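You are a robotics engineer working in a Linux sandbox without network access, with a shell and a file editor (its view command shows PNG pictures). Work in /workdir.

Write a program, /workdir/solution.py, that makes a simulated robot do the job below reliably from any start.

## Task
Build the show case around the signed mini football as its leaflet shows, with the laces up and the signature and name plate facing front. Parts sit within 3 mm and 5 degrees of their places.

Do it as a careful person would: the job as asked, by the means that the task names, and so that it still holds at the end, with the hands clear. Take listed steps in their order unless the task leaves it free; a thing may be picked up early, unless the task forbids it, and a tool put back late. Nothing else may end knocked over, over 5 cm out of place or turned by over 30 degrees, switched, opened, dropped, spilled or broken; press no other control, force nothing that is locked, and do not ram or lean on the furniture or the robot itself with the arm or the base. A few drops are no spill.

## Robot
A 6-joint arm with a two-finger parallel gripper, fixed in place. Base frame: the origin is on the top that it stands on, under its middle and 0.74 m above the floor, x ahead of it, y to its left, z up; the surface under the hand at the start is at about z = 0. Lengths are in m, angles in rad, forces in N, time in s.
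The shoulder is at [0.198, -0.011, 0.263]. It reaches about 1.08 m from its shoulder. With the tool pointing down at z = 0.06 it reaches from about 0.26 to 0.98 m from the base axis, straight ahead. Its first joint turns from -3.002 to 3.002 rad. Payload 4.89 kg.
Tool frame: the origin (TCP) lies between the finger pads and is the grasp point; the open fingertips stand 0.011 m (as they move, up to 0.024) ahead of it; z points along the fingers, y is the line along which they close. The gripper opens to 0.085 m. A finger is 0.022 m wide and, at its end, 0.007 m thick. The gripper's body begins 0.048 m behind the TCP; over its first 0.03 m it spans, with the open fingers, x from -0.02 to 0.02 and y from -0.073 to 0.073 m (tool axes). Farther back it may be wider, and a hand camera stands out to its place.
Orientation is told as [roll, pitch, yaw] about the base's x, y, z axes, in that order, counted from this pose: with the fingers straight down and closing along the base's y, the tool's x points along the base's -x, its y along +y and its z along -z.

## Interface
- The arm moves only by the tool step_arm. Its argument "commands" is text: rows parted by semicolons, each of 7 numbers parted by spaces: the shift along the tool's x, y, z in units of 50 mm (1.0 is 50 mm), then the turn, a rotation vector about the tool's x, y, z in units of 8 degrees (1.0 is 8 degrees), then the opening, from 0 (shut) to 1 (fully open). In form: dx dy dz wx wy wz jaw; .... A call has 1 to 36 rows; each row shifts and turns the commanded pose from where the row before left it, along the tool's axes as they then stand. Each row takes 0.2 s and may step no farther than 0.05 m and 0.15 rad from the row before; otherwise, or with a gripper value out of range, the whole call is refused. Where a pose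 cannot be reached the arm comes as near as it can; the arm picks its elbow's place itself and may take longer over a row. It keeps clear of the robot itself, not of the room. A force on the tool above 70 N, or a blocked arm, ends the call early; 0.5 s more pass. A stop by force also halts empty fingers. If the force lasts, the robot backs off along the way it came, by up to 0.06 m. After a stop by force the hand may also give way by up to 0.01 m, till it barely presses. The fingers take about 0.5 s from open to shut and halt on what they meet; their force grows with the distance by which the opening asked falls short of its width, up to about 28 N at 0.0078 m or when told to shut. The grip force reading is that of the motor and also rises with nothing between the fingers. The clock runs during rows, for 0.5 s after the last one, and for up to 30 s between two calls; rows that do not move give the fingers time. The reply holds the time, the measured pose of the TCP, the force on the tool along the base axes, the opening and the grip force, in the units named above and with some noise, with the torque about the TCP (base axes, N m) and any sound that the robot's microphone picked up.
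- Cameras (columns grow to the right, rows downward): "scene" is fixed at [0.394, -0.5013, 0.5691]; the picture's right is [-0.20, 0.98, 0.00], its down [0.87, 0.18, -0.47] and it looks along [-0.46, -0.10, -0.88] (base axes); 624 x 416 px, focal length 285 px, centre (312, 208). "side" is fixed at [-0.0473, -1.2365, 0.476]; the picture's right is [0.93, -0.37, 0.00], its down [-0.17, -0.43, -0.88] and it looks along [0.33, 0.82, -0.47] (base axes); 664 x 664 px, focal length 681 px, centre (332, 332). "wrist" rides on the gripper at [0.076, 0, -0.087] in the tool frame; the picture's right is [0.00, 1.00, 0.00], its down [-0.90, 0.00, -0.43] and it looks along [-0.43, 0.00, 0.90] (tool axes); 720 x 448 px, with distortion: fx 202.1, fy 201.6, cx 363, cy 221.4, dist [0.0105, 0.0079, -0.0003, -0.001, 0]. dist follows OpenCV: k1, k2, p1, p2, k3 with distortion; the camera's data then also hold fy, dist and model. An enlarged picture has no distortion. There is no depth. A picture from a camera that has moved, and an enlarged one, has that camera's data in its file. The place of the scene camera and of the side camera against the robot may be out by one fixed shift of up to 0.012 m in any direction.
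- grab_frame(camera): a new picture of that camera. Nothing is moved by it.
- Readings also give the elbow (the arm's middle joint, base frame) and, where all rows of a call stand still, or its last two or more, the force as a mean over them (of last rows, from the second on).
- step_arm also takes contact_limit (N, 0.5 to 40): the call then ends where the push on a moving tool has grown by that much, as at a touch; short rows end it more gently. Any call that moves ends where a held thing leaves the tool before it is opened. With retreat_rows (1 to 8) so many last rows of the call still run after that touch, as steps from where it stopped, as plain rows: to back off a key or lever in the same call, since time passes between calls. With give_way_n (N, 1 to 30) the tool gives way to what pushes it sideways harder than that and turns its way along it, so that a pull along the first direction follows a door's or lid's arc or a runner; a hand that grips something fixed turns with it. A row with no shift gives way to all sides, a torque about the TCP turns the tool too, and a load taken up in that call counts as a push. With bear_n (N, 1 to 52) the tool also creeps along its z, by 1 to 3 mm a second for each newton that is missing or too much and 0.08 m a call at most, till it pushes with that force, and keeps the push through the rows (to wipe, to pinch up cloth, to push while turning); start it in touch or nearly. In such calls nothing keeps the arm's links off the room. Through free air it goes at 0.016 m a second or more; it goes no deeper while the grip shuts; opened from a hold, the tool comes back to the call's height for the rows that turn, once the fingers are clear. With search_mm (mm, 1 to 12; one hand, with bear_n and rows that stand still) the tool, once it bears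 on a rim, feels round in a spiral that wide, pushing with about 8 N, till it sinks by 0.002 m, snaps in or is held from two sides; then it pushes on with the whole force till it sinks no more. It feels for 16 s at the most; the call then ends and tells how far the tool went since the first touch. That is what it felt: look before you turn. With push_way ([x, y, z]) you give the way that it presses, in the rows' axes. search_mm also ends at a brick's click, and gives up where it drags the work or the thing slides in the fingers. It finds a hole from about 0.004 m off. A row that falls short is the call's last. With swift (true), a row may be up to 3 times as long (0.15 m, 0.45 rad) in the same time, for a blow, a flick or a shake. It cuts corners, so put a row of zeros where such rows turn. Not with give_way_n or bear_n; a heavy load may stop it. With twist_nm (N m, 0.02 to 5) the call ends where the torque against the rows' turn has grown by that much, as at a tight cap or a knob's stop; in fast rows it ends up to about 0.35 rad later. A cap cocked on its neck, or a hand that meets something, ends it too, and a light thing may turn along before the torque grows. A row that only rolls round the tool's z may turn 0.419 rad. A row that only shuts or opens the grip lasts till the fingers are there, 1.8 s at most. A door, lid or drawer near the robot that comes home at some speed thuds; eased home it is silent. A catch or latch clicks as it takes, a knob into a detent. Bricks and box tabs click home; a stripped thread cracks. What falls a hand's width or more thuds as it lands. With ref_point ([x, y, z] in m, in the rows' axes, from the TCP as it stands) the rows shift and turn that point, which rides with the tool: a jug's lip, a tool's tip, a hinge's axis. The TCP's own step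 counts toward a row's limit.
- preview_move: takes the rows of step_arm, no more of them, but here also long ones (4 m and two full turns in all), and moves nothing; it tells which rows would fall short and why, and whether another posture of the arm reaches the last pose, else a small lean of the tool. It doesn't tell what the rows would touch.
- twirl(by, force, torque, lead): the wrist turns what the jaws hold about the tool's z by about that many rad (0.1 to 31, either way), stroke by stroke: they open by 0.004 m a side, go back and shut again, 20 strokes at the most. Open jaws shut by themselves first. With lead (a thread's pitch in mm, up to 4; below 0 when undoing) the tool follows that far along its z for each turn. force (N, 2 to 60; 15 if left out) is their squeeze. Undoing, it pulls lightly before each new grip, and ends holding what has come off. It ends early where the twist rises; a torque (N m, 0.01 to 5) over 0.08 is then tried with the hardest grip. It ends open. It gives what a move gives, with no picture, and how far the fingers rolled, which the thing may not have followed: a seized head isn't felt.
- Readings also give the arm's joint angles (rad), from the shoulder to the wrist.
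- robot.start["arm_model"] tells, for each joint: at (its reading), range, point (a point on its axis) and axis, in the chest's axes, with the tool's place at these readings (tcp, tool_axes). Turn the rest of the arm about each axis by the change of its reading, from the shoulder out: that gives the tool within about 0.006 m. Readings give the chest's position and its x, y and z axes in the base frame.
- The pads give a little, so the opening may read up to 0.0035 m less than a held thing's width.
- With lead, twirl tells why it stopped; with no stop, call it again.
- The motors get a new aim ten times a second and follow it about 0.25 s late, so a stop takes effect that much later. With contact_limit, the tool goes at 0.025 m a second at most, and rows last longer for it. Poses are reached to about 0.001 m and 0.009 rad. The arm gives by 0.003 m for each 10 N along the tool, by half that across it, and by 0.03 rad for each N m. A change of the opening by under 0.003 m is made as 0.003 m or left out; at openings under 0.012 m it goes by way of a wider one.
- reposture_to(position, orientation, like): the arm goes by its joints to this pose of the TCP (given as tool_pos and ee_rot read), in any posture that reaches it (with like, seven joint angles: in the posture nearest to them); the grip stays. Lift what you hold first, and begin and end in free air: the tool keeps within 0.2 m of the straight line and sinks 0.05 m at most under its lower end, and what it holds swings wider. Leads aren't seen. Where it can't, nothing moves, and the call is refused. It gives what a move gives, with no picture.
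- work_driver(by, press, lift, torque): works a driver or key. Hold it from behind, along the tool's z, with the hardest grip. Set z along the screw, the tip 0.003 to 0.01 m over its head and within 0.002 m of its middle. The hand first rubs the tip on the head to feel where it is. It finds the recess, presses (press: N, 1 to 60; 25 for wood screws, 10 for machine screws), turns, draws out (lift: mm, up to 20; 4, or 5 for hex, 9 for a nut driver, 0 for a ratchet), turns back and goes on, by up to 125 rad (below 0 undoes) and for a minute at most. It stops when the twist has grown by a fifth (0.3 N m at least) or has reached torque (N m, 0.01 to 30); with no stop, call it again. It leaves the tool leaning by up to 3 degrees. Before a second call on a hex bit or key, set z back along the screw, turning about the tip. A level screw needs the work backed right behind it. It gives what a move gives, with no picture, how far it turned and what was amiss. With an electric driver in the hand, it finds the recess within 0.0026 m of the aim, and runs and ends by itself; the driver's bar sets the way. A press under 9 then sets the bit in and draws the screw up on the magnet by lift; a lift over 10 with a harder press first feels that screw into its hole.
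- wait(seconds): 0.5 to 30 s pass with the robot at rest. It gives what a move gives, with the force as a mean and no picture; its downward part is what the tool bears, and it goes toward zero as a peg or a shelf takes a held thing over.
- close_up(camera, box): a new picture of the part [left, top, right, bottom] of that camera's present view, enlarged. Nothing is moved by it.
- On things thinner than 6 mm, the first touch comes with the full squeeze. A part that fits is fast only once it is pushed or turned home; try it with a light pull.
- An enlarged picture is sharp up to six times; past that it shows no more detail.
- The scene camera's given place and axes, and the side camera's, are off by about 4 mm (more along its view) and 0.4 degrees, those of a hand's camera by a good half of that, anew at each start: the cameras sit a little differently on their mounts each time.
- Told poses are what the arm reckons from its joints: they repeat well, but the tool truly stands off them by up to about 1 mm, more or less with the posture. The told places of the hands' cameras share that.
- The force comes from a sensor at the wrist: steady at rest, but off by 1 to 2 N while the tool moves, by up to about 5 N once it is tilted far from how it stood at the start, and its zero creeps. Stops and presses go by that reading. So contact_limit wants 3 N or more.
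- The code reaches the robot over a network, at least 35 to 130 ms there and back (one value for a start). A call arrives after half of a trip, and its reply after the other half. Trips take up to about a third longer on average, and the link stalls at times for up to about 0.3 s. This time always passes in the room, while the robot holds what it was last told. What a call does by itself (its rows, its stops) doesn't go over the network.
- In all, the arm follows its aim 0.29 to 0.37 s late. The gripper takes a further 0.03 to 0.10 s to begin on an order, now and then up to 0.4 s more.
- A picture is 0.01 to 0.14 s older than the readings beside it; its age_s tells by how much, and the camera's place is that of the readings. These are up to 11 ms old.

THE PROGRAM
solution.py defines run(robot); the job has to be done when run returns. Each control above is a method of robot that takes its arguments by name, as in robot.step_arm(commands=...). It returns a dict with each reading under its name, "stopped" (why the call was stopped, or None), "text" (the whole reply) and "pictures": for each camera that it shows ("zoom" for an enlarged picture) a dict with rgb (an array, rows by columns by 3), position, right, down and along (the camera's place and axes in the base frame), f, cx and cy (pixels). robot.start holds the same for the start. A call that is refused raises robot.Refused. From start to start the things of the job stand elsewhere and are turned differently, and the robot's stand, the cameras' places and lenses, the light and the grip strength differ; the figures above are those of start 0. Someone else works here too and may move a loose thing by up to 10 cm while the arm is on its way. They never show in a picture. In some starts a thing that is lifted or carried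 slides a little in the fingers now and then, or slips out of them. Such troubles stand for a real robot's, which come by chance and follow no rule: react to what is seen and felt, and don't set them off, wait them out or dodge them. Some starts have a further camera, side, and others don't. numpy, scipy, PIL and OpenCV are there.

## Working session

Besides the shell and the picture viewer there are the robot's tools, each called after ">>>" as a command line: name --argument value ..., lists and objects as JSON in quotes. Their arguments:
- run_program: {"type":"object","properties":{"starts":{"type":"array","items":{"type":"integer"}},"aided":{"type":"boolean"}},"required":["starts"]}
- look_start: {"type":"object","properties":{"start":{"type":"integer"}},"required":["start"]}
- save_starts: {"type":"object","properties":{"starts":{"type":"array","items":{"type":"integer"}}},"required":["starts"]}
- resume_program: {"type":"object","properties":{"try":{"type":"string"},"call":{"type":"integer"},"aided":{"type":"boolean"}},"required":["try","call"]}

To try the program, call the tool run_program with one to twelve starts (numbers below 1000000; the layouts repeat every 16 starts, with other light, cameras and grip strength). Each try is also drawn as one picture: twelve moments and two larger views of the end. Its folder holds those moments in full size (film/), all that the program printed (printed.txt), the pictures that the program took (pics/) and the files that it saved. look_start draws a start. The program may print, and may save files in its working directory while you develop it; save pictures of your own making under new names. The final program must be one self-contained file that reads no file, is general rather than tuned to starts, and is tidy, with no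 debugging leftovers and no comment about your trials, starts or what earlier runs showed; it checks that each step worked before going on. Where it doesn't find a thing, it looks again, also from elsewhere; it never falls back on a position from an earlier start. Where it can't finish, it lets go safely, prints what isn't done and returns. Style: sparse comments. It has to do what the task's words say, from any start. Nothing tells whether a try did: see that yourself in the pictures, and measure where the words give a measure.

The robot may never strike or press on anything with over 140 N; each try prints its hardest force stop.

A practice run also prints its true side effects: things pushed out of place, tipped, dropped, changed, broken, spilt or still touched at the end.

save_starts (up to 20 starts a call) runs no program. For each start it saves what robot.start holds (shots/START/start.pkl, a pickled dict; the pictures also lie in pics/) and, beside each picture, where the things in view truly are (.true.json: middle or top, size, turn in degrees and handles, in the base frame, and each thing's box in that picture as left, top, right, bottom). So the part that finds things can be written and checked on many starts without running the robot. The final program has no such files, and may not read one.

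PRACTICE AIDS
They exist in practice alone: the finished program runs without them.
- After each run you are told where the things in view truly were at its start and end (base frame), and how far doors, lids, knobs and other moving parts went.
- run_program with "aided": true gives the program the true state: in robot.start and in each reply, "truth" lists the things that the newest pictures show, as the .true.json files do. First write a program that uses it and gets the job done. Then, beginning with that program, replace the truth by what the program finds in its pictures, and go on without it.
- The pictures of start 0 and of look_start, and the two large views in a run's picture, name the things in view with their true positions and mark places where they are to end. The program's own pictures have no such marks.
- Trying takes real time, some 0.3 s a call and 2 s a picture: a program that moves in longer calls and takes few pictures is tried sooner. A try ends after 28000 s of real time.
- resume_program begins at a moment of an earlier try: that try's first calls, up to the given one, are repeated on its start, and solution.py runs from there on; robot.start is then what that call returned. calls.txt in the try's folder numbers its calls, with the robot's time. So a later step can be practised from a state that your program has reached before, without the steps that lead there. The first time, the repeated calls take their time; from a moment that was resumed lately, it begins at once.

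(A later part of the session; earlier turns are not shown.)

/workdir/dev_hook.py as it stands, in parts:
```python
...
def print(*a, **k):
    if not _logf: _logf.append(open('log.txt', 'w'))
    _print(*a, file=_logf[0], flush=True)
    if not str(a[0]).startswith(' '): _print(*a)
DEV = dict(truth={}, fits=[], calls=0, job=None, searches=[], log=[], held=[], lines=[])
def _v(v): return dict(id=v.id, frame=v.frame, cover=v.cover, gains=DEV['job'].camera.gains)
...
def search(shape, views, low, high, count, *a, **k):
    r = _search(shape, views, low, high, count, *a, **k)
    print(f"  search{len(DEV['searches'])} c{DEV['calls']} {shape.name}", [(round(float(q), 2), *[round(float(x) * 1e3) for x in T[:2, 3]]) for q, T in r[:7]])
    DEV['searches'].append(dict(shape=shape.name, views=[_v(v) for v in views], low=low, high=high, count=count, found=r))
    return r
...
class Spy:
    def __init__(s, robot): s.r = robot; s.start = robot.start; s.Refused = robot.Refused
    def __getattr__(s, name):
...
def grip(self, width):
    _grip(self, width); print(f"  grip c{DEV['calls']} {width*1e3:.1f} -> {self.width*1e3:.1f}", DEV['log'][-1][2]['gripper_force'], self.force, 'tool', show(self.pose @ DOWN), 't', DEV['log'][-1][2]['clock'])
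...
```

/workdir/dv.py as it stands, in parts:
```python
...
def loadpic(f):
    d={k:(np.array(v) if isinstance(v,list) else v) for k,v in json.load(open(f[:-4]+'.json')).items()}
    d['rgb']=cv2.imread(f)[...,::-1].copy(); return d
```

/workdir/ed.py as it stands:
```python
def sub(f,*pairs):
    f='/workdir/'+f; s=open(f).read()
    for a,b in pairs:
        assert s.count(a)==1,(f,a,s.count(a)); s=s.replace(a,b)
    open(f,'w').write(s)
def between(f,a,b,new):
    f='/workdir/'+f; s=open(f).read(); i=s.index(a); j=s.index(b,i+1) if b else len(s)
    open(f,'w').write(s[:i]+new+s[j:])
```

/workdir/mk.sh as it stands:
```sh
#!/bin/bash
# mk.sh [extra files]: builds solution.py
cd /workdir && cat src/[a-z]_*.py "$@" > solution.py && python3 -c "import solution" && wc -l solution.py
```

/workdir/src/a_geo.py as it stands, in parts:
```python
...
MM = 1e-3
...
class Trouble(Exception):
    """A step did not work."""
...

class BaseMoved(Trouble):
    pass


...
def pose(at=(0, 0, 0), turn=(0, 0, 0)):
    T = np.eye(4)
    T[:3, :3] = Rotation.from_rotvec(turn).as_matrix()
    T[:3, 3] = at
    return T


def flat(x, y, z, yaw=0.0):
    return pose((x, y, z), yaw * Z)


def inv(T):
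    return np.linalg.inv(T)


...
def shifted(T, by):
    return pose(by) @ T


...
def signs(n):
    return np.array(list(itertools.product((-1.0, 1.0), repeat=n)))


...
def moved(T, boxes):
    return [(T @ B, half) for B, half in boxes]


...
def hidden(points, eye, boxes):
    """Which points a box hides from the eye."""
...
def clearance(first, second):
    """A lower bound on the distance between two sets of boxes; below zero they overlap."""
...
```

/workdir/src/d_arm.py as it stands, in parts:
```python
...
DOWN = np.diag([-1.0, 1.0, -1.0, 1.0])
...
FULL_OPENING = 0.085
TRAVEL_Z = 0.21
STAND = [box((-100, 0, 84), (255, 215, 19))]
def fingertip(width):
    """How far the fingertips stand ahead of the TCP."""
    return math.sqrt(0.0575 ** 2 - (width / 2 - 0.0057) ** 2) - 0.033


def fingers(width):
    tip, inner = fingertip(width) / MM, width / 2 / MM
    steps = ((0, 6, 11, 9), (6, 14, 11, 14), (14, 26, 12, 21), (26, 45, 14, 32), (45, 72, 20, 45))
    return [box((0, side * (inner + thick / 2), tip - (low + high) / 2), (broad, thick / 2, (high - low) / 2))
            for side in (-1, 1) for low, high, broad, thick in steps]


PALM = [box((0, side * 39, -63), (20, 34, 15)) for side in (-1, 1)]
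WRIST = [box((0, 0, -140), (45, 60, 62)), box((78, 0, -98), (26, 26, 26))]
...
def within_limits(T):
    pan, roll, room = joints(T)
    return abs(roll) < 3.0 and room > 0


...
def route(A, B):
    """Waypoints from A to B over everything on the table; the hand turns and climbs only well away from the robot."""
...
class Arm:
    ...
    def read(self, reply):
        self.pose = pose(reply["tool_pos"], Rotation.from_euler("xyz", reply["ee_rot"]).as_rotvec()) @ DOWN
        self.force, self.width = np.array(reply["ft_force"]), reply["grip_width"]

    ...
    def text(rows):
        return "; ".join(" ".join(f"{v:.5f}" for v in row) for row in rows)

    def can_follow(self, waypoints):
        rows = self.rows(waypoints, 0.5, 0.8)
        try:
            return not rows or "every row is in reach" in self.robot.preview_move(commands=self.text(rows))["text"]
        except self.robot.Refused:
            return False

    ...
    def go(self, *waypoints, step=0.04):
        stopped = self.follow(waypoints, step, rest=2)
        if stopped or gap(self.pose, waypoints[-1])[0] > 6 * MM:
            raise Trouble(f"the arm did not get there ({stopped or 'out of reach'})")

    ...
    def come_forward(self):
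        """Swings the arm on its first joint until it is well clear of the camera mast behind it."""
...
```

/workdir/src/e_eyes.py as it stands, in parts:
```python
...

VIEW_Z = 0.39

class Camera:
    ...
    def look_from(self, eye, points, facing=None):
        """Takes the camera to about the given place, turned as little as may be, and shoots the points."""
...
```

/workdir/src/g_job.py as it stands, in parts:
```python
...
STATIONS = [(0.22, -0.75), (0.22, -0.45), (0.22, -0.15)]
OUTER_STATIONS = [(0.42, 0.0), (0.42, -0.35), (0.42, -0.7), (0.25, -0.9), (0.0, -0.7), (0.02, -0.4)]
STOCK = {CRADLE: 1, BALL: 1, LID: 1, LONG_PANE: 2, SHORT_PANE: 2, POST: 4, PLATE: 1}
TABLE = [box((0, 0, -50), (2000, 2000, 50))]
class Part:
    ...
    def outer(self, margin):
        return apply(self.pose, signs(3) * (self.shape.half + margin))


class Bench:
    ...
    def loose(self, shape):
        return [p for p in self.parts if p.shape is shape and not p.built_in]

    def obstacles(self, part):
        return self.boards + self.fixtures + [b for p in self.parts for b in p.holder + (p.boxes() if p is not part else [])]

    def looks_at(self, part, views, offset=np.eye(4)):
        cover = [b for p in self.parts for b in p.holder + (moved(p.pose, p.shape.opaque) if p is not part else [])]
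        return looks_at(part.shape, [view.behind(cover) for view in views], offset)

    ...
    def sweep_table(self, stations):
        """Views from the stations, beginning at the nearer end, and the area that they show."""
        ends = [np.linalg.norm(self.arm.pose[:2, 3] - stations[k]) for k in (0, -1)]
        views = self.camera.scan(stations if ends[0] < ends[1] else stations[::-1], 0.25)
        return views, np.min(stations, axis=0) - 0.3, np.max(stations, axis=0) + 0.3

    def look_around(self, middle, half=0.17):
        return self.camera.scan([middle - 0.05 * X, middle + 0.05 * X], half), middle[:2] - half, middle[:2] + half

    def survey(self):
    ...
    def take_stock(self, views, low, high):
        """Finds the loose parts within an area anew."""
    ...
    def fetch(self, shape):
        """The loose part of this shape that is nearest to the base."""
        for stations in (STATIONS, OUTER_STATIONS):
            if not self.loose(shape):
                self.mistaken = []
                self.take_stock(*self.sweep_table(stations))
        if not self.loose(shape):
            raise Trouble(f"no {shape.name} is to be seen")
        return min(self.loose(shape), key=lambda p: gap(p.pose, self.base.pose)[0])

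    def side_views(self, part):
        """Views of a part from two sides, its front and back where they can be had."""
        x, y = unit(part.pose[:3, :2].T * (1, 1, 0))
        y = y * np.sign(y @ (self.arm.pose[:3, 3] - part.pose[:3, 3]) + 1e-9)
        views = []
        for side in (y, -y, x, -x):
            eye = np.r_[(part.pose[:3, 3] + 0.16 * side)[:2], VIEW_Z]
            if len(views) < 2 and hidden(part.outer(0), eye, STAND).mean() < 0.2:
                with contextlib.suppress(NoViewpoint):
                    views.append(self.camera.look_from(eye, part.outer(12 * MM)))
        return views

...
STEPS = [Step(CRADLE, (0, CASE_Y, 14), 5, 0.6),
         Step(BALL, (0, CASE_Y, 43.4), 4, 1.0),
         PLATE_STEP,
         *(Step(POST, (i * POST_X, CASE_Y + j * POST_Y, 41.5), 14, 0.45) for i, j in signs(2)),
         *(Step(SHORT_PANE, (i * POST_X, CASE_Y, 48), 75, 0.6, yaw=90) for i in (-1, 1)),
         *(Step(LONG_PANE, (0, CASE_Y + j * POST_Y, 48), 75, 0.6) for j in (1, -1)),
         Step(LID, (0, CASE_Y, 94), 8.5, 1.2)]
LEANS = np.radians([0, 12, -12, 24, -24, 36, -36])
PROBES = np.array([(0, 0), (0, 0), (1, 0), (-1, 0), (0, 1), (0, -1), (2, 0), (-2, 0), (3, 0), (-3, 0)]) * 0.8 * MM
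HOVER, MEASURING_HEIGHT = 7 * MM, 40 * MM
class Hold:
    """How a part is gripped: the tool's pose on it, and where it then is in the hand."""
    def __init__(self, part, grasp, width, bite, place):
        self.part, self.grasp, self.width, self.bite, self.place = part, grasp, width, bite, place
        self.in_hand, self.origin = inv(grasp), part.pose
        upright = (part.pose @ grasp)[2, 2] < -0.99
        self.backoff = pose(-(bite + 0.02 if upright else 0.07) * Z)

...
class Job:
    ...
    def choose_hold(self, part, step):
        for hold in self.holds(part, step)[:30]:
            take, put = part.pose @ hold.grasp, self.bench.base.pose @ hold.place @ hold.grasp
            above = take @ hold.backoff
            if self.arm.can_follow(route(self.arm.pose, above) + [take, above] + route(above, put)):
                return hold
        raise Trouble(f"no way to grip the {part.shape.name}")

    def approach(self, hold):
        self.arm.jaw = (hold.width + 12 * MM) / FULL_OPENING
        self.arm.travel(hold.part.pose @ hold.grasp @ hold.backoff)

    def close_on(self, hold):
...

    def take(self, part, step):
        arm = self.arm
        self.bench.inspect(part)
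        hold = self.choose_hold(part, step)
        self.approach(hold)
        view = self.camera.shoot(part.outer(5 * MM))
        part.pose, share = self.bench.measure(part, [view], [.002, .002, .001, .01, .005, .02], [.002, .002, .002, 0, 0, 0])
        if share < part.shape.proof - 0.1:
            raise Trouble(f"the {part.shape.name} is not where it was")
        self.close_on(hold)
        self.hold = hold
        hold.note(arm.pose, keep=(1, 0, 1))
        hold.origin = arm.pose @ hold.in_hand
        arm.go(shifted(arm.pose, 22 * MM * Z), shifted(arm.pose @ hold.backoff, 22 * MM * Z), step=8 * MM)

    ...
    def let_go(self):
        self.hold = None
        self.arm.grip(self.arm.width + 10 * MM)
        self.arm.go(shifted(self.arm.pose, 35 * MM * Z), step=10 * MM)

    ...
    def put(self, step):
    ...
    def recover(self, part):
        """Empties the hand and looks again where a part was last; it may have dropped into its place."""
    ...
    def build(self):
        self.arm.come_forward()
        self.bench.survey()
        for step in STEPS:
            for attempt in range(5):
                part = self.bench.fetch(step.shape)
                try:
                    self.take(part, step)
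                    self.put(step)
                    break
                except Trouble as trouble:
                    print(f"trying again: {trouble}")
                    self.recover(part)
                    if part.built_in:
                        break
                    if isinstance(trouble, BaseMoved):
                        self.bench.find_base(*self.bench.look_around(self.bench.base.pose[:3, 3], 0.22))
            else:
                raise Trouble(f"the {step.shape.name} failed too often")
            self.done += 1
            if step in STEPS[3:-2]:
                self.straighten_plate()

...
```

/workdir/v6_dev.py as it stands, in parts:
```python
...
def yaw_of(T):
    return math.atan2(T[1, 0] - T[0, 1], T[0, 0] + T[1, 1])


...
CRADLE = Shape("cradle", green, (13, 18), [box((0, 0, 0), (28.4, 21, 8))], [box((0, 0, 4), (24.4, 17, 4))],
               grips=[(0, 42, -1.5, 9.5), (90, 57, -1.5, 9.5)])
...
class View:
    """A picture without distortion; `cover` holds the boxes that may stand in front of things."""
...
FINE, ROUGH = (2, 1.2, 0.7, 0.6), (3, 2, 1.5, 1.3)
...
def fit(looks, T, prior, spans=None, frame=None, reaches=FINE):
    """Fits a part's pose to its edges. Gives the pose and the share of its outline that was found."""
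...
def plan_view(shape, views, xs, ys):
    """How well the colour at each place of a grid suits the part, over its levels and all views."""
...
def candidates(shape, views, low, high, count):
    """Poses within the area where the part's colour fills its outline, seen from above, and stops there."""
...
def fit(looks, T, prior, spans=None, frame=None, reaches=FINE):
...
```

```bash
cd /workdir; python3 - <<'E'
from ed import *
sub('src/a_geo.py',('''class BaseMoved(Trouble):''','''class NoGrip(Trouble):
    pass


class BaseMoved(Trouble):'''))
sub('src/e_eyes.py',("VIEW_Z = 0.39","VIEW_Z, LOW_VIEW_Z = 0.39, 0.3"))
sub('src/g_job.py',
("STOCK = {","""LOW_STATIONS = [(0.02, -0.48), (0.16, -0.48), (0.4, -0.25)]
STAND_CORNER = np.array([0.06, -0.15, 0.0])
STOCK = {"""),
("return views, np.min(stations, axis=0) - 0.3, np.max(stations, axis=0) + 0.3\n",
'''return views, np.min(stations, axis=0) - 0.3, np.minimum(np.max(stations, axis=0) + 0.3, (0.55, 0.3))

    def peer_under_stand(self):
        area, views = STAND_CORNER + signs(3) * (0.1, 0.08, 0.01), []
        for station in LOW_STATIONS:
            with contextlib.suppress(NoViewpoint):
                views.append(self.camera.look_from(np.r_[station, LOW_VIEW_Z], area))
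        return views, STAND_CORNER[:2] - 0.15, STAND_CORNER[:2] + 0.15
'''),
("""        for stations in (STATIONS, OUTER_STATIONS):
            if not self.loose(shape):
                self.mistaken = []
                self.take_stock(*self.sweep_table(stations))
""","""        for look in (lambda: self.sweep_table(STATIONS), self.peer_under_stand, lambda: self.sweep_table(OUTER_STATIONS)):
            if not self.loose(shape):
                self.mistaken = []
                self.take_stock(*look())
"""),
("""        for side in (y, -y, x, -x):
            eye = np.r_[(part.pose[:3, 3] + 0.16 * side)[:2], VIEW_Z]
            if len(views) < 2 and hidden(part.outer(0), eye, STAND).mean() < 0.2:
""","""        tiers = (0.16, VIEW_Z, 0.2), (0.3, LOW_VIEW_Z, 0.6)
        for (distance, height, unseen), side in itertools.product(tiers, (y, -y, x, -x)):
            eye = np.r_[(part.pose[:3, 3] + distance * side)[:2], height]
            if len(views) < 2 and hidden(part.outer(0), eye, STAND).mean() < unseen:
"""),
("""LEANS = np.radians([0, 12, -12, 24, -24, 36, -36])
""","""LEANS, STEEP_LEANS = np.radians([0, 12, -12, 24, -24, 36, -36]), np.radians([48, 56, 64, 70])
"""),
("""        self.in_hand, self.origin = inv(grasp), part.pose
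""","""        self.in_hand, self.origin, self.opening = inv(grasp), part.pose, width + 12 * MM
"""),
("self.arm.jaw = (hold.width + 12 * MM) / FULL_OPENING","self.arm.jaw = hold.opening / FULL_OPENING"),
("""raise Trouble(f"no way to grip""","""raise NoGrip(f"no way to grip"""),
("""    def take(self, part, step):
""",'''    def draw_out(self, part):
        """Drags a part out from under the robot's stand, with the hand lying nearly flat."""
        shape, others, options = part.shape, self.bench.obstacles(part) + TABLE + STAND, []
        for (turn, width, _, bite), skew, lean, pull in itertools.product(
                shape.grips, (0, 12, -12, 180, 192, 168), STEEP_LEANS, (0.13, 0.1, 0.07)):
            tip = flat(0, 0, (3 + 11 * math.sin(lean)) * MM - shape.half[2], math.radians(turn + skew))
            grasp = tip @ DOWN @ pose(turn=lean * Y) @ pose(-(fingertip(width * MM) + 8 * MM) * Z)
            hold = Hold(part, grasp, width * MM, bite * MM, None)
            hold.opening, hold.backoff = (width + 22) * MM, pose(grasp[:3, :3].T @ (pull * tip[:3, 0] + 3 * MM * Z))
            take, hand = part.pose @ grasp, fingers(hold.opening) + PALM + WRIST
            load, out = hand + moved(hold.in_hand, shape.bulk), take @ hold.backoff
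            room = min(clearance(moved(take, hand), others), clearance(moved(out, load), others),
                       clearance(moved(shifted(out, 0.06 * Z), load), STAND))
            if room > 0 and within_limits(take) and within_limits(out):
                options.append((min(clearance(moved(take, hand), STAND), 10 * MM) / MM + 50 * pull - 8 * lean, hold))
        for _, hold in sorted(options, key=lambda option: -option[0])[:20]:
            take = part.pose @ hold.grasp
            if self.arm.can_follow(route(self.arm.pose, take @ hold.backoff) + [take]):
                self.approach(hold)
                self.close_on(hold)
                self.arm.go(self.arm.pose @ hold.backoff, step=8 * MM)
                part.pose = self.arm.pose @ hold.in_hand
                return self.let_go()

    def take(self, part, step):
'''),
("""                    self.recover(part)
                    if part.built_in:""","""                    if isinstance(trouble, NoGrip) and clearance([(part.pose, part.shape.half + 0.06)], STAND) < 0:
                        with contextlib.suppress(Trouble):
                            self.draw_out(part)
                    self.recover(part)
                    if part.built_in:"""),
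)
E
echo 'del STEPS[1:]' > dev_one.py; ./mk.sh dev_hook.py dev_one.py
```

```text
1398 solution.py
```

>>> run_program --starts '[38]' --aided true

```text
start 38: the program ran to its end; ended at 119 s after 91 calls; force stops 0; side effects: none; picture: runs/026_start38/film.png
truly, at the start (base frame, m): show case base middle [0.233, -0.403, 0.011], turned -97.0 degrees; ball cradle middle [0.081, -0.232, 0.008], turned 20.0 degrees; signed mini football middle [0.347, -0.23, 0.035], turned -90.0 degrees; grooved post middle [0.225, -0.685, 0.054], turned -90.0 degrees; grooved post middle [0.225, -0.747, 0.054], turned -90.0 degrees; grooved post middle [0.325, -0.685, 0.054], turned -90.0 degrees; grooved post middle [0.325, -0.747, 0.054], turned -90.0 degrees; long clear pane middle [0.364, -0.583, 0.046], turned -90.0 degrees; short clear pane middle [0.19, -0.583, 0.046], turned -90.0 degrees; short clear pane middle [0.306, -0.583, 0.046], turned -90.0 degrees; long clear pane middle [0.248, -0.583, 0.046], turned -90.0 degrees; show case lid middle [0.223, -0.103, 0.025], turned -90.0 degrees; name plate middle [0.345, -0.095, 0.022], turned -90.0 degrees; leaflet middle [0.545, -0.333, 0.133], turned -80.0 degrees; pane board middle [0.275, -0.645, 0.012], turned -90.0 degrees; football board middle [0.275, -0.155, 0.009], turned -90.0 degrees
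truly, at the end (base frame, m): show case base middle [0.233, -0.403, 0.011], turned -97.0 degrees; ball cradle middle [0.242, -0.405, 0.025], turned 82.0 degrees; signed mini football middle [0.347, -0.23, 0.035], turned -90.0 degrees; grooved post middle [0.225, -0.685, 0.054], turned -90.0 degrees; grooved post middle [0.225, -0.747, 0.054], turned -90.0 degrees; grooved post middle [0.325, -0.685, 0.054], turned -90.0 degrees; grooved post middle [0.325, -0.747, 0.054], turned -90.0 degrees; long clear pane middle [0.364, -0.583, 0.046], turned -90.0 degrees; short clear pane middle [0.19, -0.583, 0.046], turned -90.0 degrees; short clear pane middle [0.306, -0.583, 0.046], turned -90.0 degrees; long clear pane middle [0.248, -0.583, 0.046], turned -90.0 degrees; show case lid middle [0.223, -0.103, 0.025], turned -90.0 degrees; name plate middle [0.345, -0.095, 0.022], turned -90.0 degrees; leaflet middle [0.545, -0.333, 0.133], turned -80.0 degrees; pane board middle [0.275, -0.645, 0.012], turned -90.0 degrees; football board middle [0.275, -0.155, 0.009], turned -90.0 degrees
the show case is built
```

```bash
cd /workdir; ./lg 026_start38 220 | tail -n +17 | head -30
```

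```text
 fit7 c63 take cradle 0.77 by [0.6 -1.6 0.8] [-0.1 -0. 0.1] -> [81.5 -232.3 7.9] [0.1 0.3 20.8] ERR [0.5 -0.3 -0.1] yaw 20.0 tilt 0
 grip c65 0.0 -> 56.8 35.1 [0.1 -0.5 1.4] tool [85.8 -244.5 28.4] [0.5 -35.9 110.5] t 88.9
 fit9 c68 measure_held cradle 0.42 by [-0.1 0.5 -0.7] [-0. 2.1 0. ] -> [243.4 -404.4 68.5] [-2. -0.1 82.9] ERR [1.4 -0.4 -0.5] yaw 83.0 tilt 4 slid 1.4 1 [0.28 0.42 0.28]
 fit11 c69 measure_base base 0.69 by [0.2 0.5 0.4] [0. -0. -0.] -> [233.3 -403.6 11.4] [-0.1 -0. -97.1] ERR [0.3 -0.6 0.4] yaw -97.0 tilt 0
 settle True 4 calls, off [0.04 -0.16 0.03] max 0.18 tilt [-1.5 0.4 -0.5]
 feel c82 to 49.8 -> False went 10.2 [(-0.4, 0.1, 0.4), (0.1, 0.3, 0.3), (0.0, 0.2, 0.5)] rel [-0.3 -0.2 1.8] [-0. -0.1 0. ]
 feel c84 to 45.8 -> True went 2.1 [(0.0, 0.2, 0.5), (-0.1, 0.2, 0.6), (-0.4, 0.8, 3.7)] rel [-0.3 0. -0.2] [0.2 -0. -0. ]
 grip c85 66.8 -> 67.2 0.1 [-0.1 0.1 1. ] tool [256.6 -406.3 45.6] [0. -38.2 172.8] t 114.3
 fit12 c87 measure_base base 0.69 by [0. 0.3 -0. ] [0. 0. 0.] -> [233.6 -403.7 11.4] [-0.1 -0. -97.1] ERR [0.6 -0.7 0.4] yaw -97.0 tilt 0
 fit13 c88 check cradle 0.76 by [-0. -0.2 -0.1] [-0.1 0. -0.4] -> [243.6 -404.9 25.3] [0. 0.1 82.5] ERR [1.6 0.1 0.3] yaw 82.0 tilt 0
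the show case is built
 mount [0.2 -0.8 1.9] [0. -0. -0.1] gains [0.98 1.06 1.21] calls 89
```

```bash
cd /workdir; sed -n 64,74p runs/025_start38/calls.txt | cut -c1-120; python3 - <<'E'
from ed import *
sub('dev_hook.py',("s.start = robot.start;","s.start = robot.start if 'wrist' in robot.start.get('pictures', {}) else {**robot.start, **robot.wait(seconds=0.5), **robot.grab_frame(camera='wrist')};"))
E
./mk.sh dev_hook.py dev_one.py
```

```text
64 80.2 s preview_move
65 88.1 s step_arm
66 90.8 s step_arm
67 90.8 s close_up
68 91.0 s preview_move
69 93.6 s step_arm
70 93.7 s close_up
71 94.3 s preview_move
72 97.8 s step_arm
73 97.8 s close_up
74 98.0 s preview_move
1398 solution.py
```

>>> resume_program --try "025_start38" --call 77 --aided true

```text
start 38: the program ran to its end; ended at 262 s after 94 calls; force stops 0; side effects: none; picture: runs/027_start38/film.png
truly, at the start (base frame, m): show case base middle [0.233, -0.403, 0.011], turned -97.0 degrees; ball cradle middle [0.081, -0.232, 0.008], turned 20.0 degrees; signed mini football middle [0.347, -0.23, 0.035], turned -90.0 degrees; grooved post middle [0.225, -0.685, 0.054], turned -90.0 degrees; grooved post middle [0.225, -0.747, 0.054], turned -90.0 degrees; grooved post middle [0.325, -0.685, 0.054], turned -90.0 degrees; grooved post middle [0.325, -0.747, 0.054], turned -90.0 degrees; long clear pane middle [0.364, -0.583, 0.046], turned -90.0 degrees; short clear pane middle [0.19, -0.583, 0.046], turned -90.0 degrees; short clear pane middle [0.306, -0.583, 0.046], turned -90.0 degrees; long clear pane middle [0.248, -0.583, 0.046], turned -90.0 degrees; show case lid middle [0.223, -0.103, 0.025], turned -90.0 degrees; name plate middle [0.345, -0.095, 0.022],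 turned -90.0 degrees; leaflet middle [0.545, -0.333, 0.133], turned -80.0 degrees; pane board middle [0.275, -0.645, 0.012], turned -90.0 degrees; football board middle [0.275, -0.155, 0.009], turned -90.0 degrees
truly, at the end (base frame, m): show case base middle [0.233, -0.403, 0.011], turned -97.0 degrees; ball cradle middle [0.081, -0.166, 0.008], turned 22.0 degrees; signed mini football middle [0.347, -0.23, 0.035], turned -90.0 degrees; grooved post middle [0.225, -0.685, 0.054], turned -90.0 degrees; grooved post middle [0.225, -0.747, 0.054], turned -90.0 degrees; grooved post middle [0.325, -0.685, 0.054], turned -90.0 degrees; grooved post middle [0.325, -0.747, 0.054], turned -90.0 degrees; long clear pane middle [0.364, -0.583, 0.046], turned -90.0 degrees; short clear pane middle [0.19, -0.583, 0.046], turned -90.0 degrees; short clear pane middle [0.306, -0.583, 0.046], turned -90.0 degrees; long clear pane middle [0.248, -0.583, 0.046], turned -90.0 degrees; show case lid middle [0.223, -0.103, 0.025], turned -90.0 degrees; name plate middle [0.345, -0.095, 0.022], turned -90.0 degrees
stopped: no cradle is to be seen; not built in: cradle
```

```bash
cd /workdir; ./lg 027_start38 200 | grep -E "cradle|stopped"; ls runs/027_start38/pics | grep png | tr '\n' ' '; python3 - <<'E'
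import pickle,numpy as np
D=pickle.load(open('/workdir/runs/027_start38/dev.pkl','rb'))
for s in D['searches']:
    if s['shape']=='cradle': print([ (v['id'],np.round(v['frame'][:3,3],2).tolist()) for v in s['views']])
E
```

```text
 search2 c34 cradle [(0.03, 186, 51), (0.01, 197, 33), (0.0, 159, 61)]
 search9 c43 cradle [(0.04, 184, 54), (0.02, 197, 36), (0.0, 164, 70)]
 search16 c52 cradle []
 search17 c89 cradle [(0.02, 218, 51), (0.01, 190, 63), (0.01, 211, 22)]
stopped: no cradle is to be seen; not built in: cradle
092_wrist.png 095_zoom.png 099_zoom.png 102_zoom.png 106_zoom.png 109_zoom.png 114_zoom.png 117_zoom.png 121_zoom.png 124_zoom.png 128_zoom.png 131_zoom.png 135_zoom.png 139_zoom.png 142_zoom.png 146_zoom.png 149_zoom.png 152_zoom.png 156_zoom.png 159_zoom.png 164_zoom.png 188_zoom.png 191_zoom.png 194_wrist.png 195_scene.png [(3, [0.24, -0.83, 0.47]), (6, [0.29, -0.64, 0.47]), (9, [0.22, -0.15, 0.47]), (31, [0.3, -0.72, 0.39]), (34, [0.31, -0.18, 0.39])]
[(37, [0.22, -0.15, 0.47]), (40, [0.22, -0.45, 0.47]), (43, [0.24, -0.83, 0.47])]
[(46, [0.02, -0.48, 0.3]), (49, [0.16, -0.48, 0.3]), (52, [0.4, -0.25, 0.3])]
[(55, [0.62, -0.0, 0.47]), (58, [0.52, -0.45, 0.47]), (63, [0.44, -0.74, 0.47]), (86, [-0.02, -0.9, 0.47]), (89, [0.02, -0.4, 0.47])]
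```

```bash
cd /workdir; python3 -c "
from PIL import Image
W=Image.new('RGB',(1440,900))
for k,n in enumerate(['139','142','146']): W.paste(Image.open(f'runs/027_start38/pics/{n}_zoom.png'),(720*(k%2),450*(k//2)))
W.save('pics/m.png')"
```

```text
(no output)
```

View /workdir/pics/m.png

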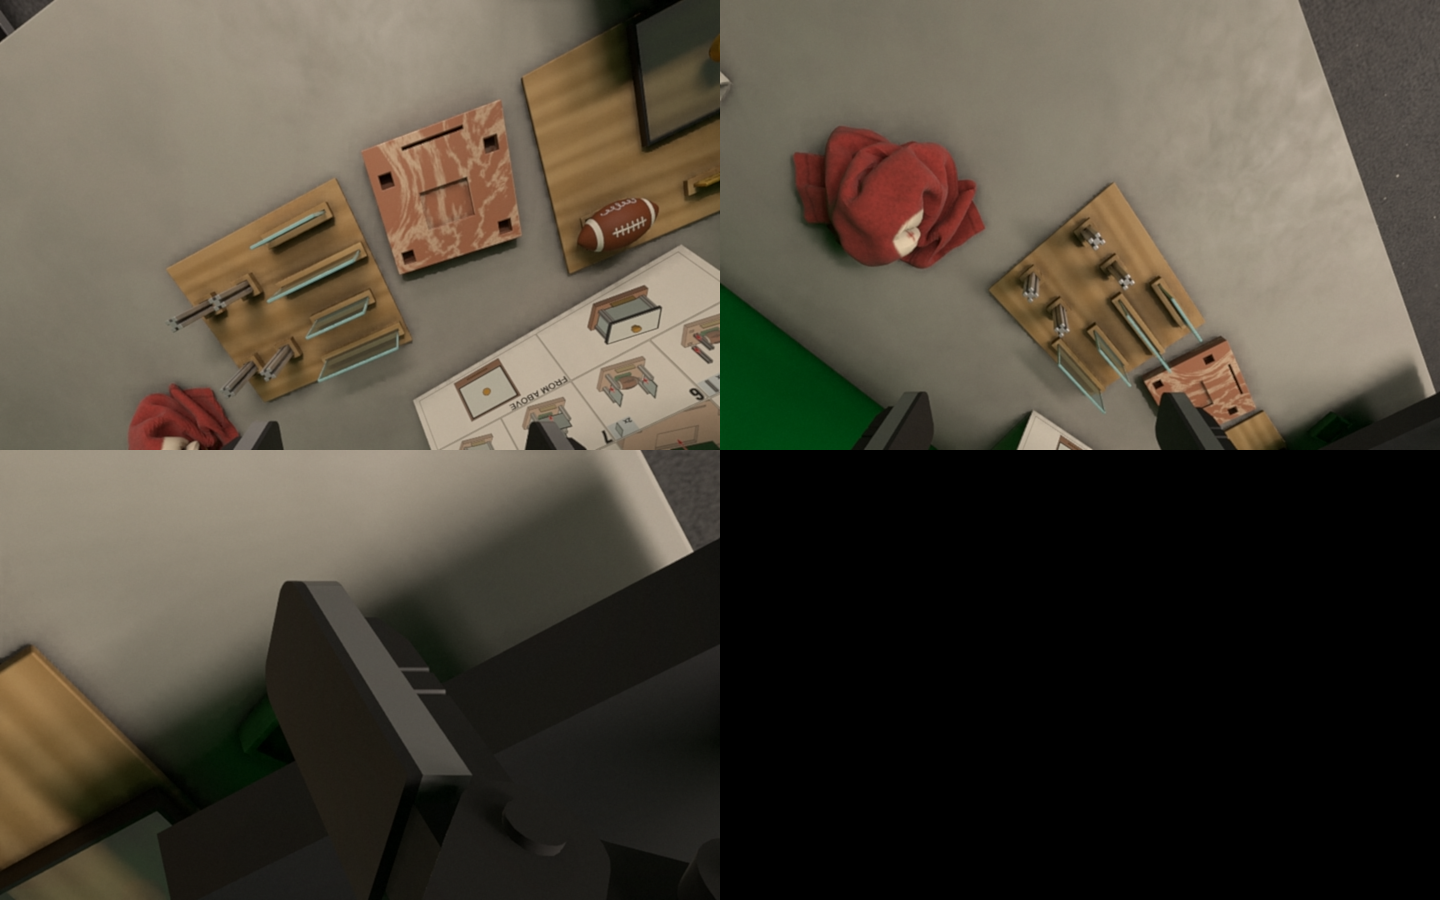

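```bash
cd /workdir; python3 -c "
from PIL import Image
W=Image.new('RGB',(1440,450))
for k,n in enumerate(['149','152']): W.paste(Image.open(f'runs/027_start38/pics/{n}_zoom.png'),(720*(k%2),450*(k//2)))
W.save('pics/m.png')"; cat data.py | head -40
```

```text
from dv import *
import functools
SH={s.name:s for s in (BOARD,BASE,CRADLE,BALL,PLATE,POST,SHORT_PANE,LONG_PANE,LID)}
NAMES = {"show case base": BASE, "ball cradle": CRADLE, "signed mini football": BALL, "grooved post": POST, "long clear pane": LONG_PANE,
         "short clear pane": SHORT_PANE, "show case lid": LID, "name plate": PLATE, "pane board": BOARD, "football board": BOARD}
class Run:
    def __init__(s,d):
        s.d=d if '/' in d else sorted(glob.glob(f'/workdir/runs/{d}'))[-1]; s.D=pickle.load(open(s.d+'/dev.pkl','rb')); s.name=os.path.basename(s.d)
        s.z=sorted(glob.glob(f"{s.d}/pics/*_zoom.png"),key=lambda f:int(os.path.basename(f).split('_')[0]))
        s.ids=[int(l.split()[0]) for l in open(s.d+'/calls.txt') if 'close_up' in l]
        s.fits=s.D['fits']; s.gains=s.fits[-1]['views'][0]['gains'] if s.fits else np.ones(3)
    def view(s,v,gains=None):
        w=View(loadpic(s.z[s.ids.index(v['id'])]),v['gains'] if gains is None else gains,cover=v['cover']); w.frame=v['frame']; return w
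    def views(s,f): return [s.view(v) for v in f['views']]
    def scan(s):
        V=[s.view(v,s.gains) for v in s.D['scan']]
        return V
def runs(pat): return [Run(d) for d in sorted(glob.glob('/workdir/runs/'+pat),key=lambda d:int(d.split('start')[1]))]
```

View /workdir/pics/m.png

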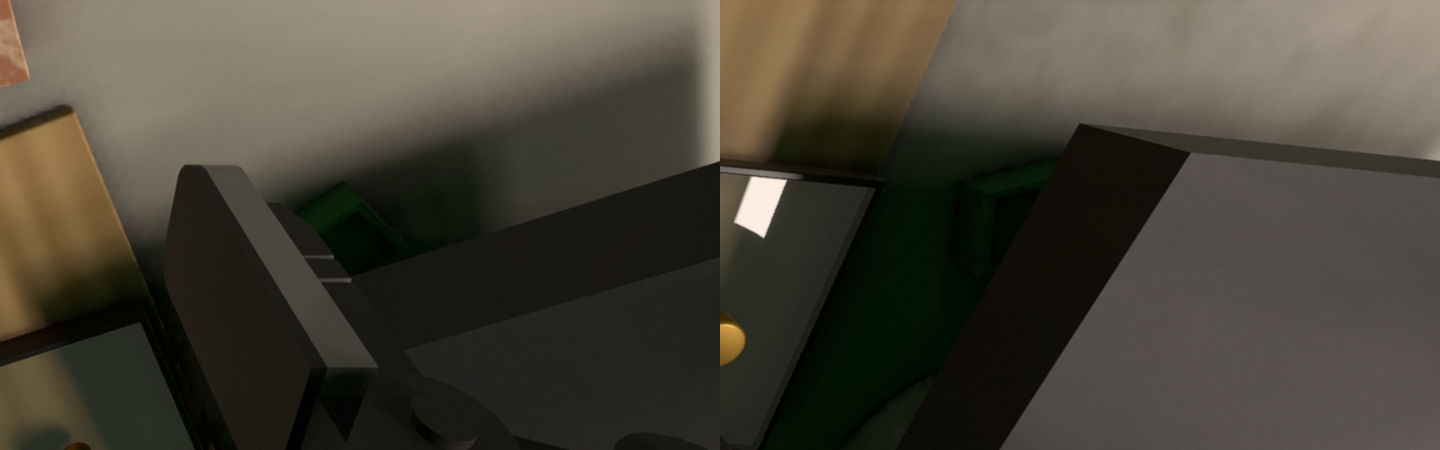

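```bash
cd /workdir; python3 - <<'E'
import json,glob
for s in range(16):
    c={}
    for f in glob.glob(f'shots/{s}/pics/*.true.json')+glob.glob(f'shots/{s}/*.true.json'):
        d=json.load(open(f)); d=d if isinstance(d,list) else d.get('things',d)
        for t in d:
            c[t['name']]=(t.get('centre') or t.get('middle'),t.get('yaw'))
    print(s,c.get('ball cradle'),c.get('show case base'),c.get('show case lid'))
E
```

```text
0 ([0.234, -0.335, 0.017], -105.0) ([0.204, -0.512, 0.011], -91.0) ([0.243, -0.203, 0.025], -90.0)
1 ([0.19, -0.304, 0.017], -127.0) ([0.206, -0.451, 0.011], 101.0) ([0.226, -0.151, 0.025], -83.0)
2 ([0.217, -0.35, 0.017], -106.0) ([0.301, -0.5, 0.011], 75.0) ([0.222, -0.199, 0.025], -84.0)
3 ([0.225, -0.257, 0.017], -85.0) ([0.309, -0.408, 0.011], 166.0) ([0.222, -0.113, 0.025], -85.0)
4 ([0.088, -0.641, 0.008], 32.0) ([0.233, -0.518, 0.011], -90.0) ([0.233, -0.227, 0.025], -79.0)
5 ([0.203, -0.339, 0.017], 15.0) ([0.195, -0.508, 0.011], -91.0) ([0.241, -0.207, 0.025], -88.0)
6 ([0.081, -0.232, 0.008], 20.0) ([0.232, -0.403, 0.011], -97.0) ([0.223, -0.103, 0.025], -90.0)
7 ([0.051, -0.53, 0.008], 160.0) ([0.264, -0.412, 0.011], -9.0) ([0.225, -0.107, 0.025], -83.0)
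8 ([0.141, -0.483, 0.008], 103.0) ([0.285, -0.522, 0.011], 0.0) ([0.235, -0.228, 0.025], -98.0)
9 ([0.149, -0.35, 0.013], 173.0) ([0.324, -0.506, 0.011], 84.0) ([0.224, -0.216, 0.025], -87.0)
10 ([0.172, -0.304, 0.017], -22.0) ([0.239, -0.458, 0.011], -92.0) ([0.244, -0.152, 0.025], -94.0)
11 ([0.245, -0.355, 0.017], 59.0) ([0.238, -0.488, 0.011], -90.0) ([0.223, -0.203, 0.025], -90.0)
12 ([0.198, -0.308, 0.017], -10.0) ([0.2, -0.447, 0.011], 101.0) ([0.234, -0.152, 0.025], -85.0)
13 ([0.11, -0.333, 0.008], -65.0) ([0.197, -0.511, 0.011], -84.0) ([0.226, -0.214, 0.025], -89.0)
14 ([0.099, -0.348, 0.008], 55.0) ([0.233, -0.51, 0.011], -94.0) ([0.223, -0.203, 0.025], -90.0)
15 ([0.18, -0.347, 0.012], -65.0) ([0.312, -0.459, 0.011], 81.0) ([0.229, -0.137, 0.025], -95.0)
```

```bash
cd /workdir; cat dv.py | head -30; cat > t_under.py <<'E'
from dv import *
D=pickle.load(open('runs/027_start38/dev.pkl','rb')); S=D['searches'][16]
V=[]
for n,v in zip(('146','149','152'),S['views']):
    w=View(loadpic(f'runs/027_start38/pics/{n}_zoom.png'),v['gains'],cover=v['cover']); w.frame=v['frame']; V.append(w)
T=flat(.081,-.166,.008,math.radians(22))
import time
for g in (1,3):
    for w in V: w.rgb*=g
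    t=time.time(); R,share=fit(looks_at(CRADLE,V),T,[.006,.006,.001,.02,.003,.3],[.005,.005,0,0,0,.14],reaches=ROUGH)
    print(g,share,R[:3,3],math.degrees(yaw_of(R)),time.time()-t)
    print([(round(q,2),np.round(P[:2,3],3),round(math.degrees(yaw_of(P)))) for q,P in candidates(CRADLE,V,S['low'],S['high'],7)])
    print([(round(q,2),np.round(P[:2,3],3),round(math.degrees(yaw_of(P)))) for q,P in search(CRADLE,V,S['low'],S['high'],7)])
xs,ys=(np.arange(a,b,.001) for a,b in zip(S['low'],S['high']))
pl=plan_view(CRADLE,V,xs,ys)
W=np.zeros((900,1440,3),np.uint8)
for k,w in enumerate(V): W[450*(k//2):450*(k//2)+450,720*(k%2):720*(k%2)+720]=np.clip(w.rgb,0,255)
W[450:900,720:1170]=cv2.resize((pl*255).astype(np.uint8),(450,450))[...,None]
cv2.imwrite('pics/m.png',cv2.resize(W[...,::-1],None,fx=.75,fy=.75,interpolation=cv2.INTER_AREA))
E
python3 t_under.py
```

```text
import glob,json,pickle,os,sys
exec(''.join(open(f).read() for f in sorted(glob.glob('/workdir/src/[a-z]_*.py'))))
np.set_printoptions(precision=2,suppress=True,linewidth=200)
def show(T): return f"{np.round(T[:3,3]*1e3,2)} {np.round(np.degrees(Rotation.from_matrix(T[:3,:3]).as_euler('xyz')),2)}"
def draw(view,items,sc=1,gain=1.0):
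    im=np.clip(view.rgb*gain,0,255).astype(np.uint8)[...,::-1].copy()
    im=cv2.resize(im,None,fx=sc,fy=sc,interpolation=cv2.INTER_CUBIC)
    for shape,T in items:
        e=Edges(shape,T,view,.6*MM)
        if not e.count: continue
        o,s=e.peaks(max(.4*MM,e.pixel)); uv=(view.project(e.points)+.5)*sc-.5
        for p,oo,ss in zip(uv,o,s):
            ok=abs(oo)<max(.35*MM,.8*e.pixel) and ss>.2
            cv2.circle(im,tuple(np.rint(p*16).astype(int)),20,(0,255,0) if ok else (0,0,255),-1,cv2.LINE_AA,4)
    return im
def tile(ims,cols,out='/workdir/pics/m.png',sc=1):
    ims=[cv2.resize(i,None,fx=sc,fy=sc,interpolation=cv2.INTER_AREA) for i in ims] if sc!=1 else ims
    h=max(i.shape[0] for i in ims); w=max(i.shape[1] for i in ims); rows=-(-len(ims)//cols)
    M=np.zeros((rows*h,cols*w,3),np.uint8)
    for k,i in enumerate(ims): M[k//cols*h:k//cols*h+i.shape[0],k%cols*w:k%cols*w+i.shape[1]]=i if i.ndim==3 else i[...,None]
    cv2.imwrite(out,M)
def loadpic(f):
    d={k:(np.array(v) if isinstance(v,list) else v) for k,v in json.load(open(f[:-4]+'.json')).items()}
    d['rgb']=cv2.imread(f)[...,::-1].copy(); return d
1 0.17946276318948204 [ 0.08 -0.17  0.01] 22.021450761918558 0.04766678810119629
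[]
[]
3 0.6750084716165553 [ 0.08 -0.17  0.01] 22.236682353776533 0.046154022216796875
[(0.48, array([ 0.13, -0.12]), 0), (0.45, array([ 0.14, -0.06]), 88), (0.44, array([ 0.13, -0.14]), 0), (0.38, array([ 0.13, -0.09]), 0), (0.33, array([ 0.13, -0.16]), 0), (0.18, array([ 0.14, -0.03]), 67), (0.17, array([ 0.16, -0.05]), 13)]
[(0.2, array([ 0.13, -0.11]), 3), (0.17, array([ 0.14, -0.06]), 85), (0.15, array([ 0.13, -0.09]), 0), (0.12, array([ 0.14, -0.14]), 8), (0.12, array([ 0.14, -0.15]), 8), (0.08, array([ 0.14, -0.03]), 59), (0.05, array([ 0.16, -0.05]), 24)]
```

View /workdir/pics/m.png

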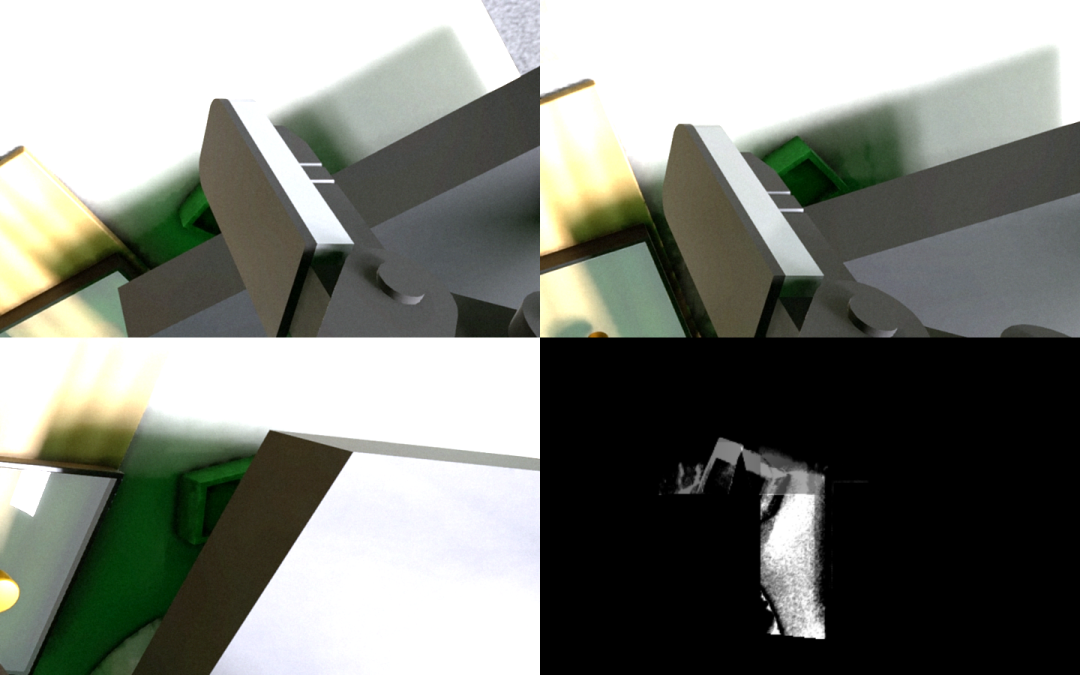

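```bash
cd /workdir; cat > dev_drop.py <<'E'

def build(self):
    self.arm.come_forward(); self.bench.survey(); rng = np.random.default_rng(int(abs(self.bench.base.pose[1, 3]) * 1e4)); DEV['drops'] = []
    for step in STEPS[:3]:
        part = self.bench.fetch(step.shape); self.take(part, step); self.put(step)
    for step in STEPS[3:11]:
        try:
            part = self.bench.fetch(step.shape); self.take(part, step); hold = self.hold
            goal = shifted(self.bench.base.pose @ hold.place, (step.entry + MEASURING_HEIGHT) * Z) @ inv(hold.in_hand)
            up = shifted(self.arm.pose, (TRAVEL_Z - self.arm.pose[2, 3]) * Z); s = rng.uniform(.15, 1)
            self.arm.go(up); mid = shifted(up, s * (goal - up)[:3, 3] * (1, 1, 0))
            rows = self.arm.rows([mid], .04, .14)
            for r in rows[-2:]: r[6] = .4
            self.arm.jaw = .4; self.arm.read(self.arm.robot.step_arm(commands=self.arm.text(rows))); self.hold = None
            self.bench.parts.remove(part); self.bench.fixtures += part.holder
            views, low, high = self.bench.look_around(mid[:3, 3])
            DEV['drops'].append(dict(shape=step.shape.name, views=[_v(v) for v in views], low=low, high=high, at=mid, truth=DEV['truth'].get(DEV['calls'])))
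            print('dropped', step.shape.name, np.round(mid[:2, 3], 3), round(s, 2))
        except Trouble as t:
            print('trouble', t); self.arm.jaw = .6; self.hold = None; self.arm.grip(.05); self.bench.parts.remove(part)
Job.build = build
E
./mk.sh dev_hook.py dev_drop.py
```

```text
1418 solution.py
```

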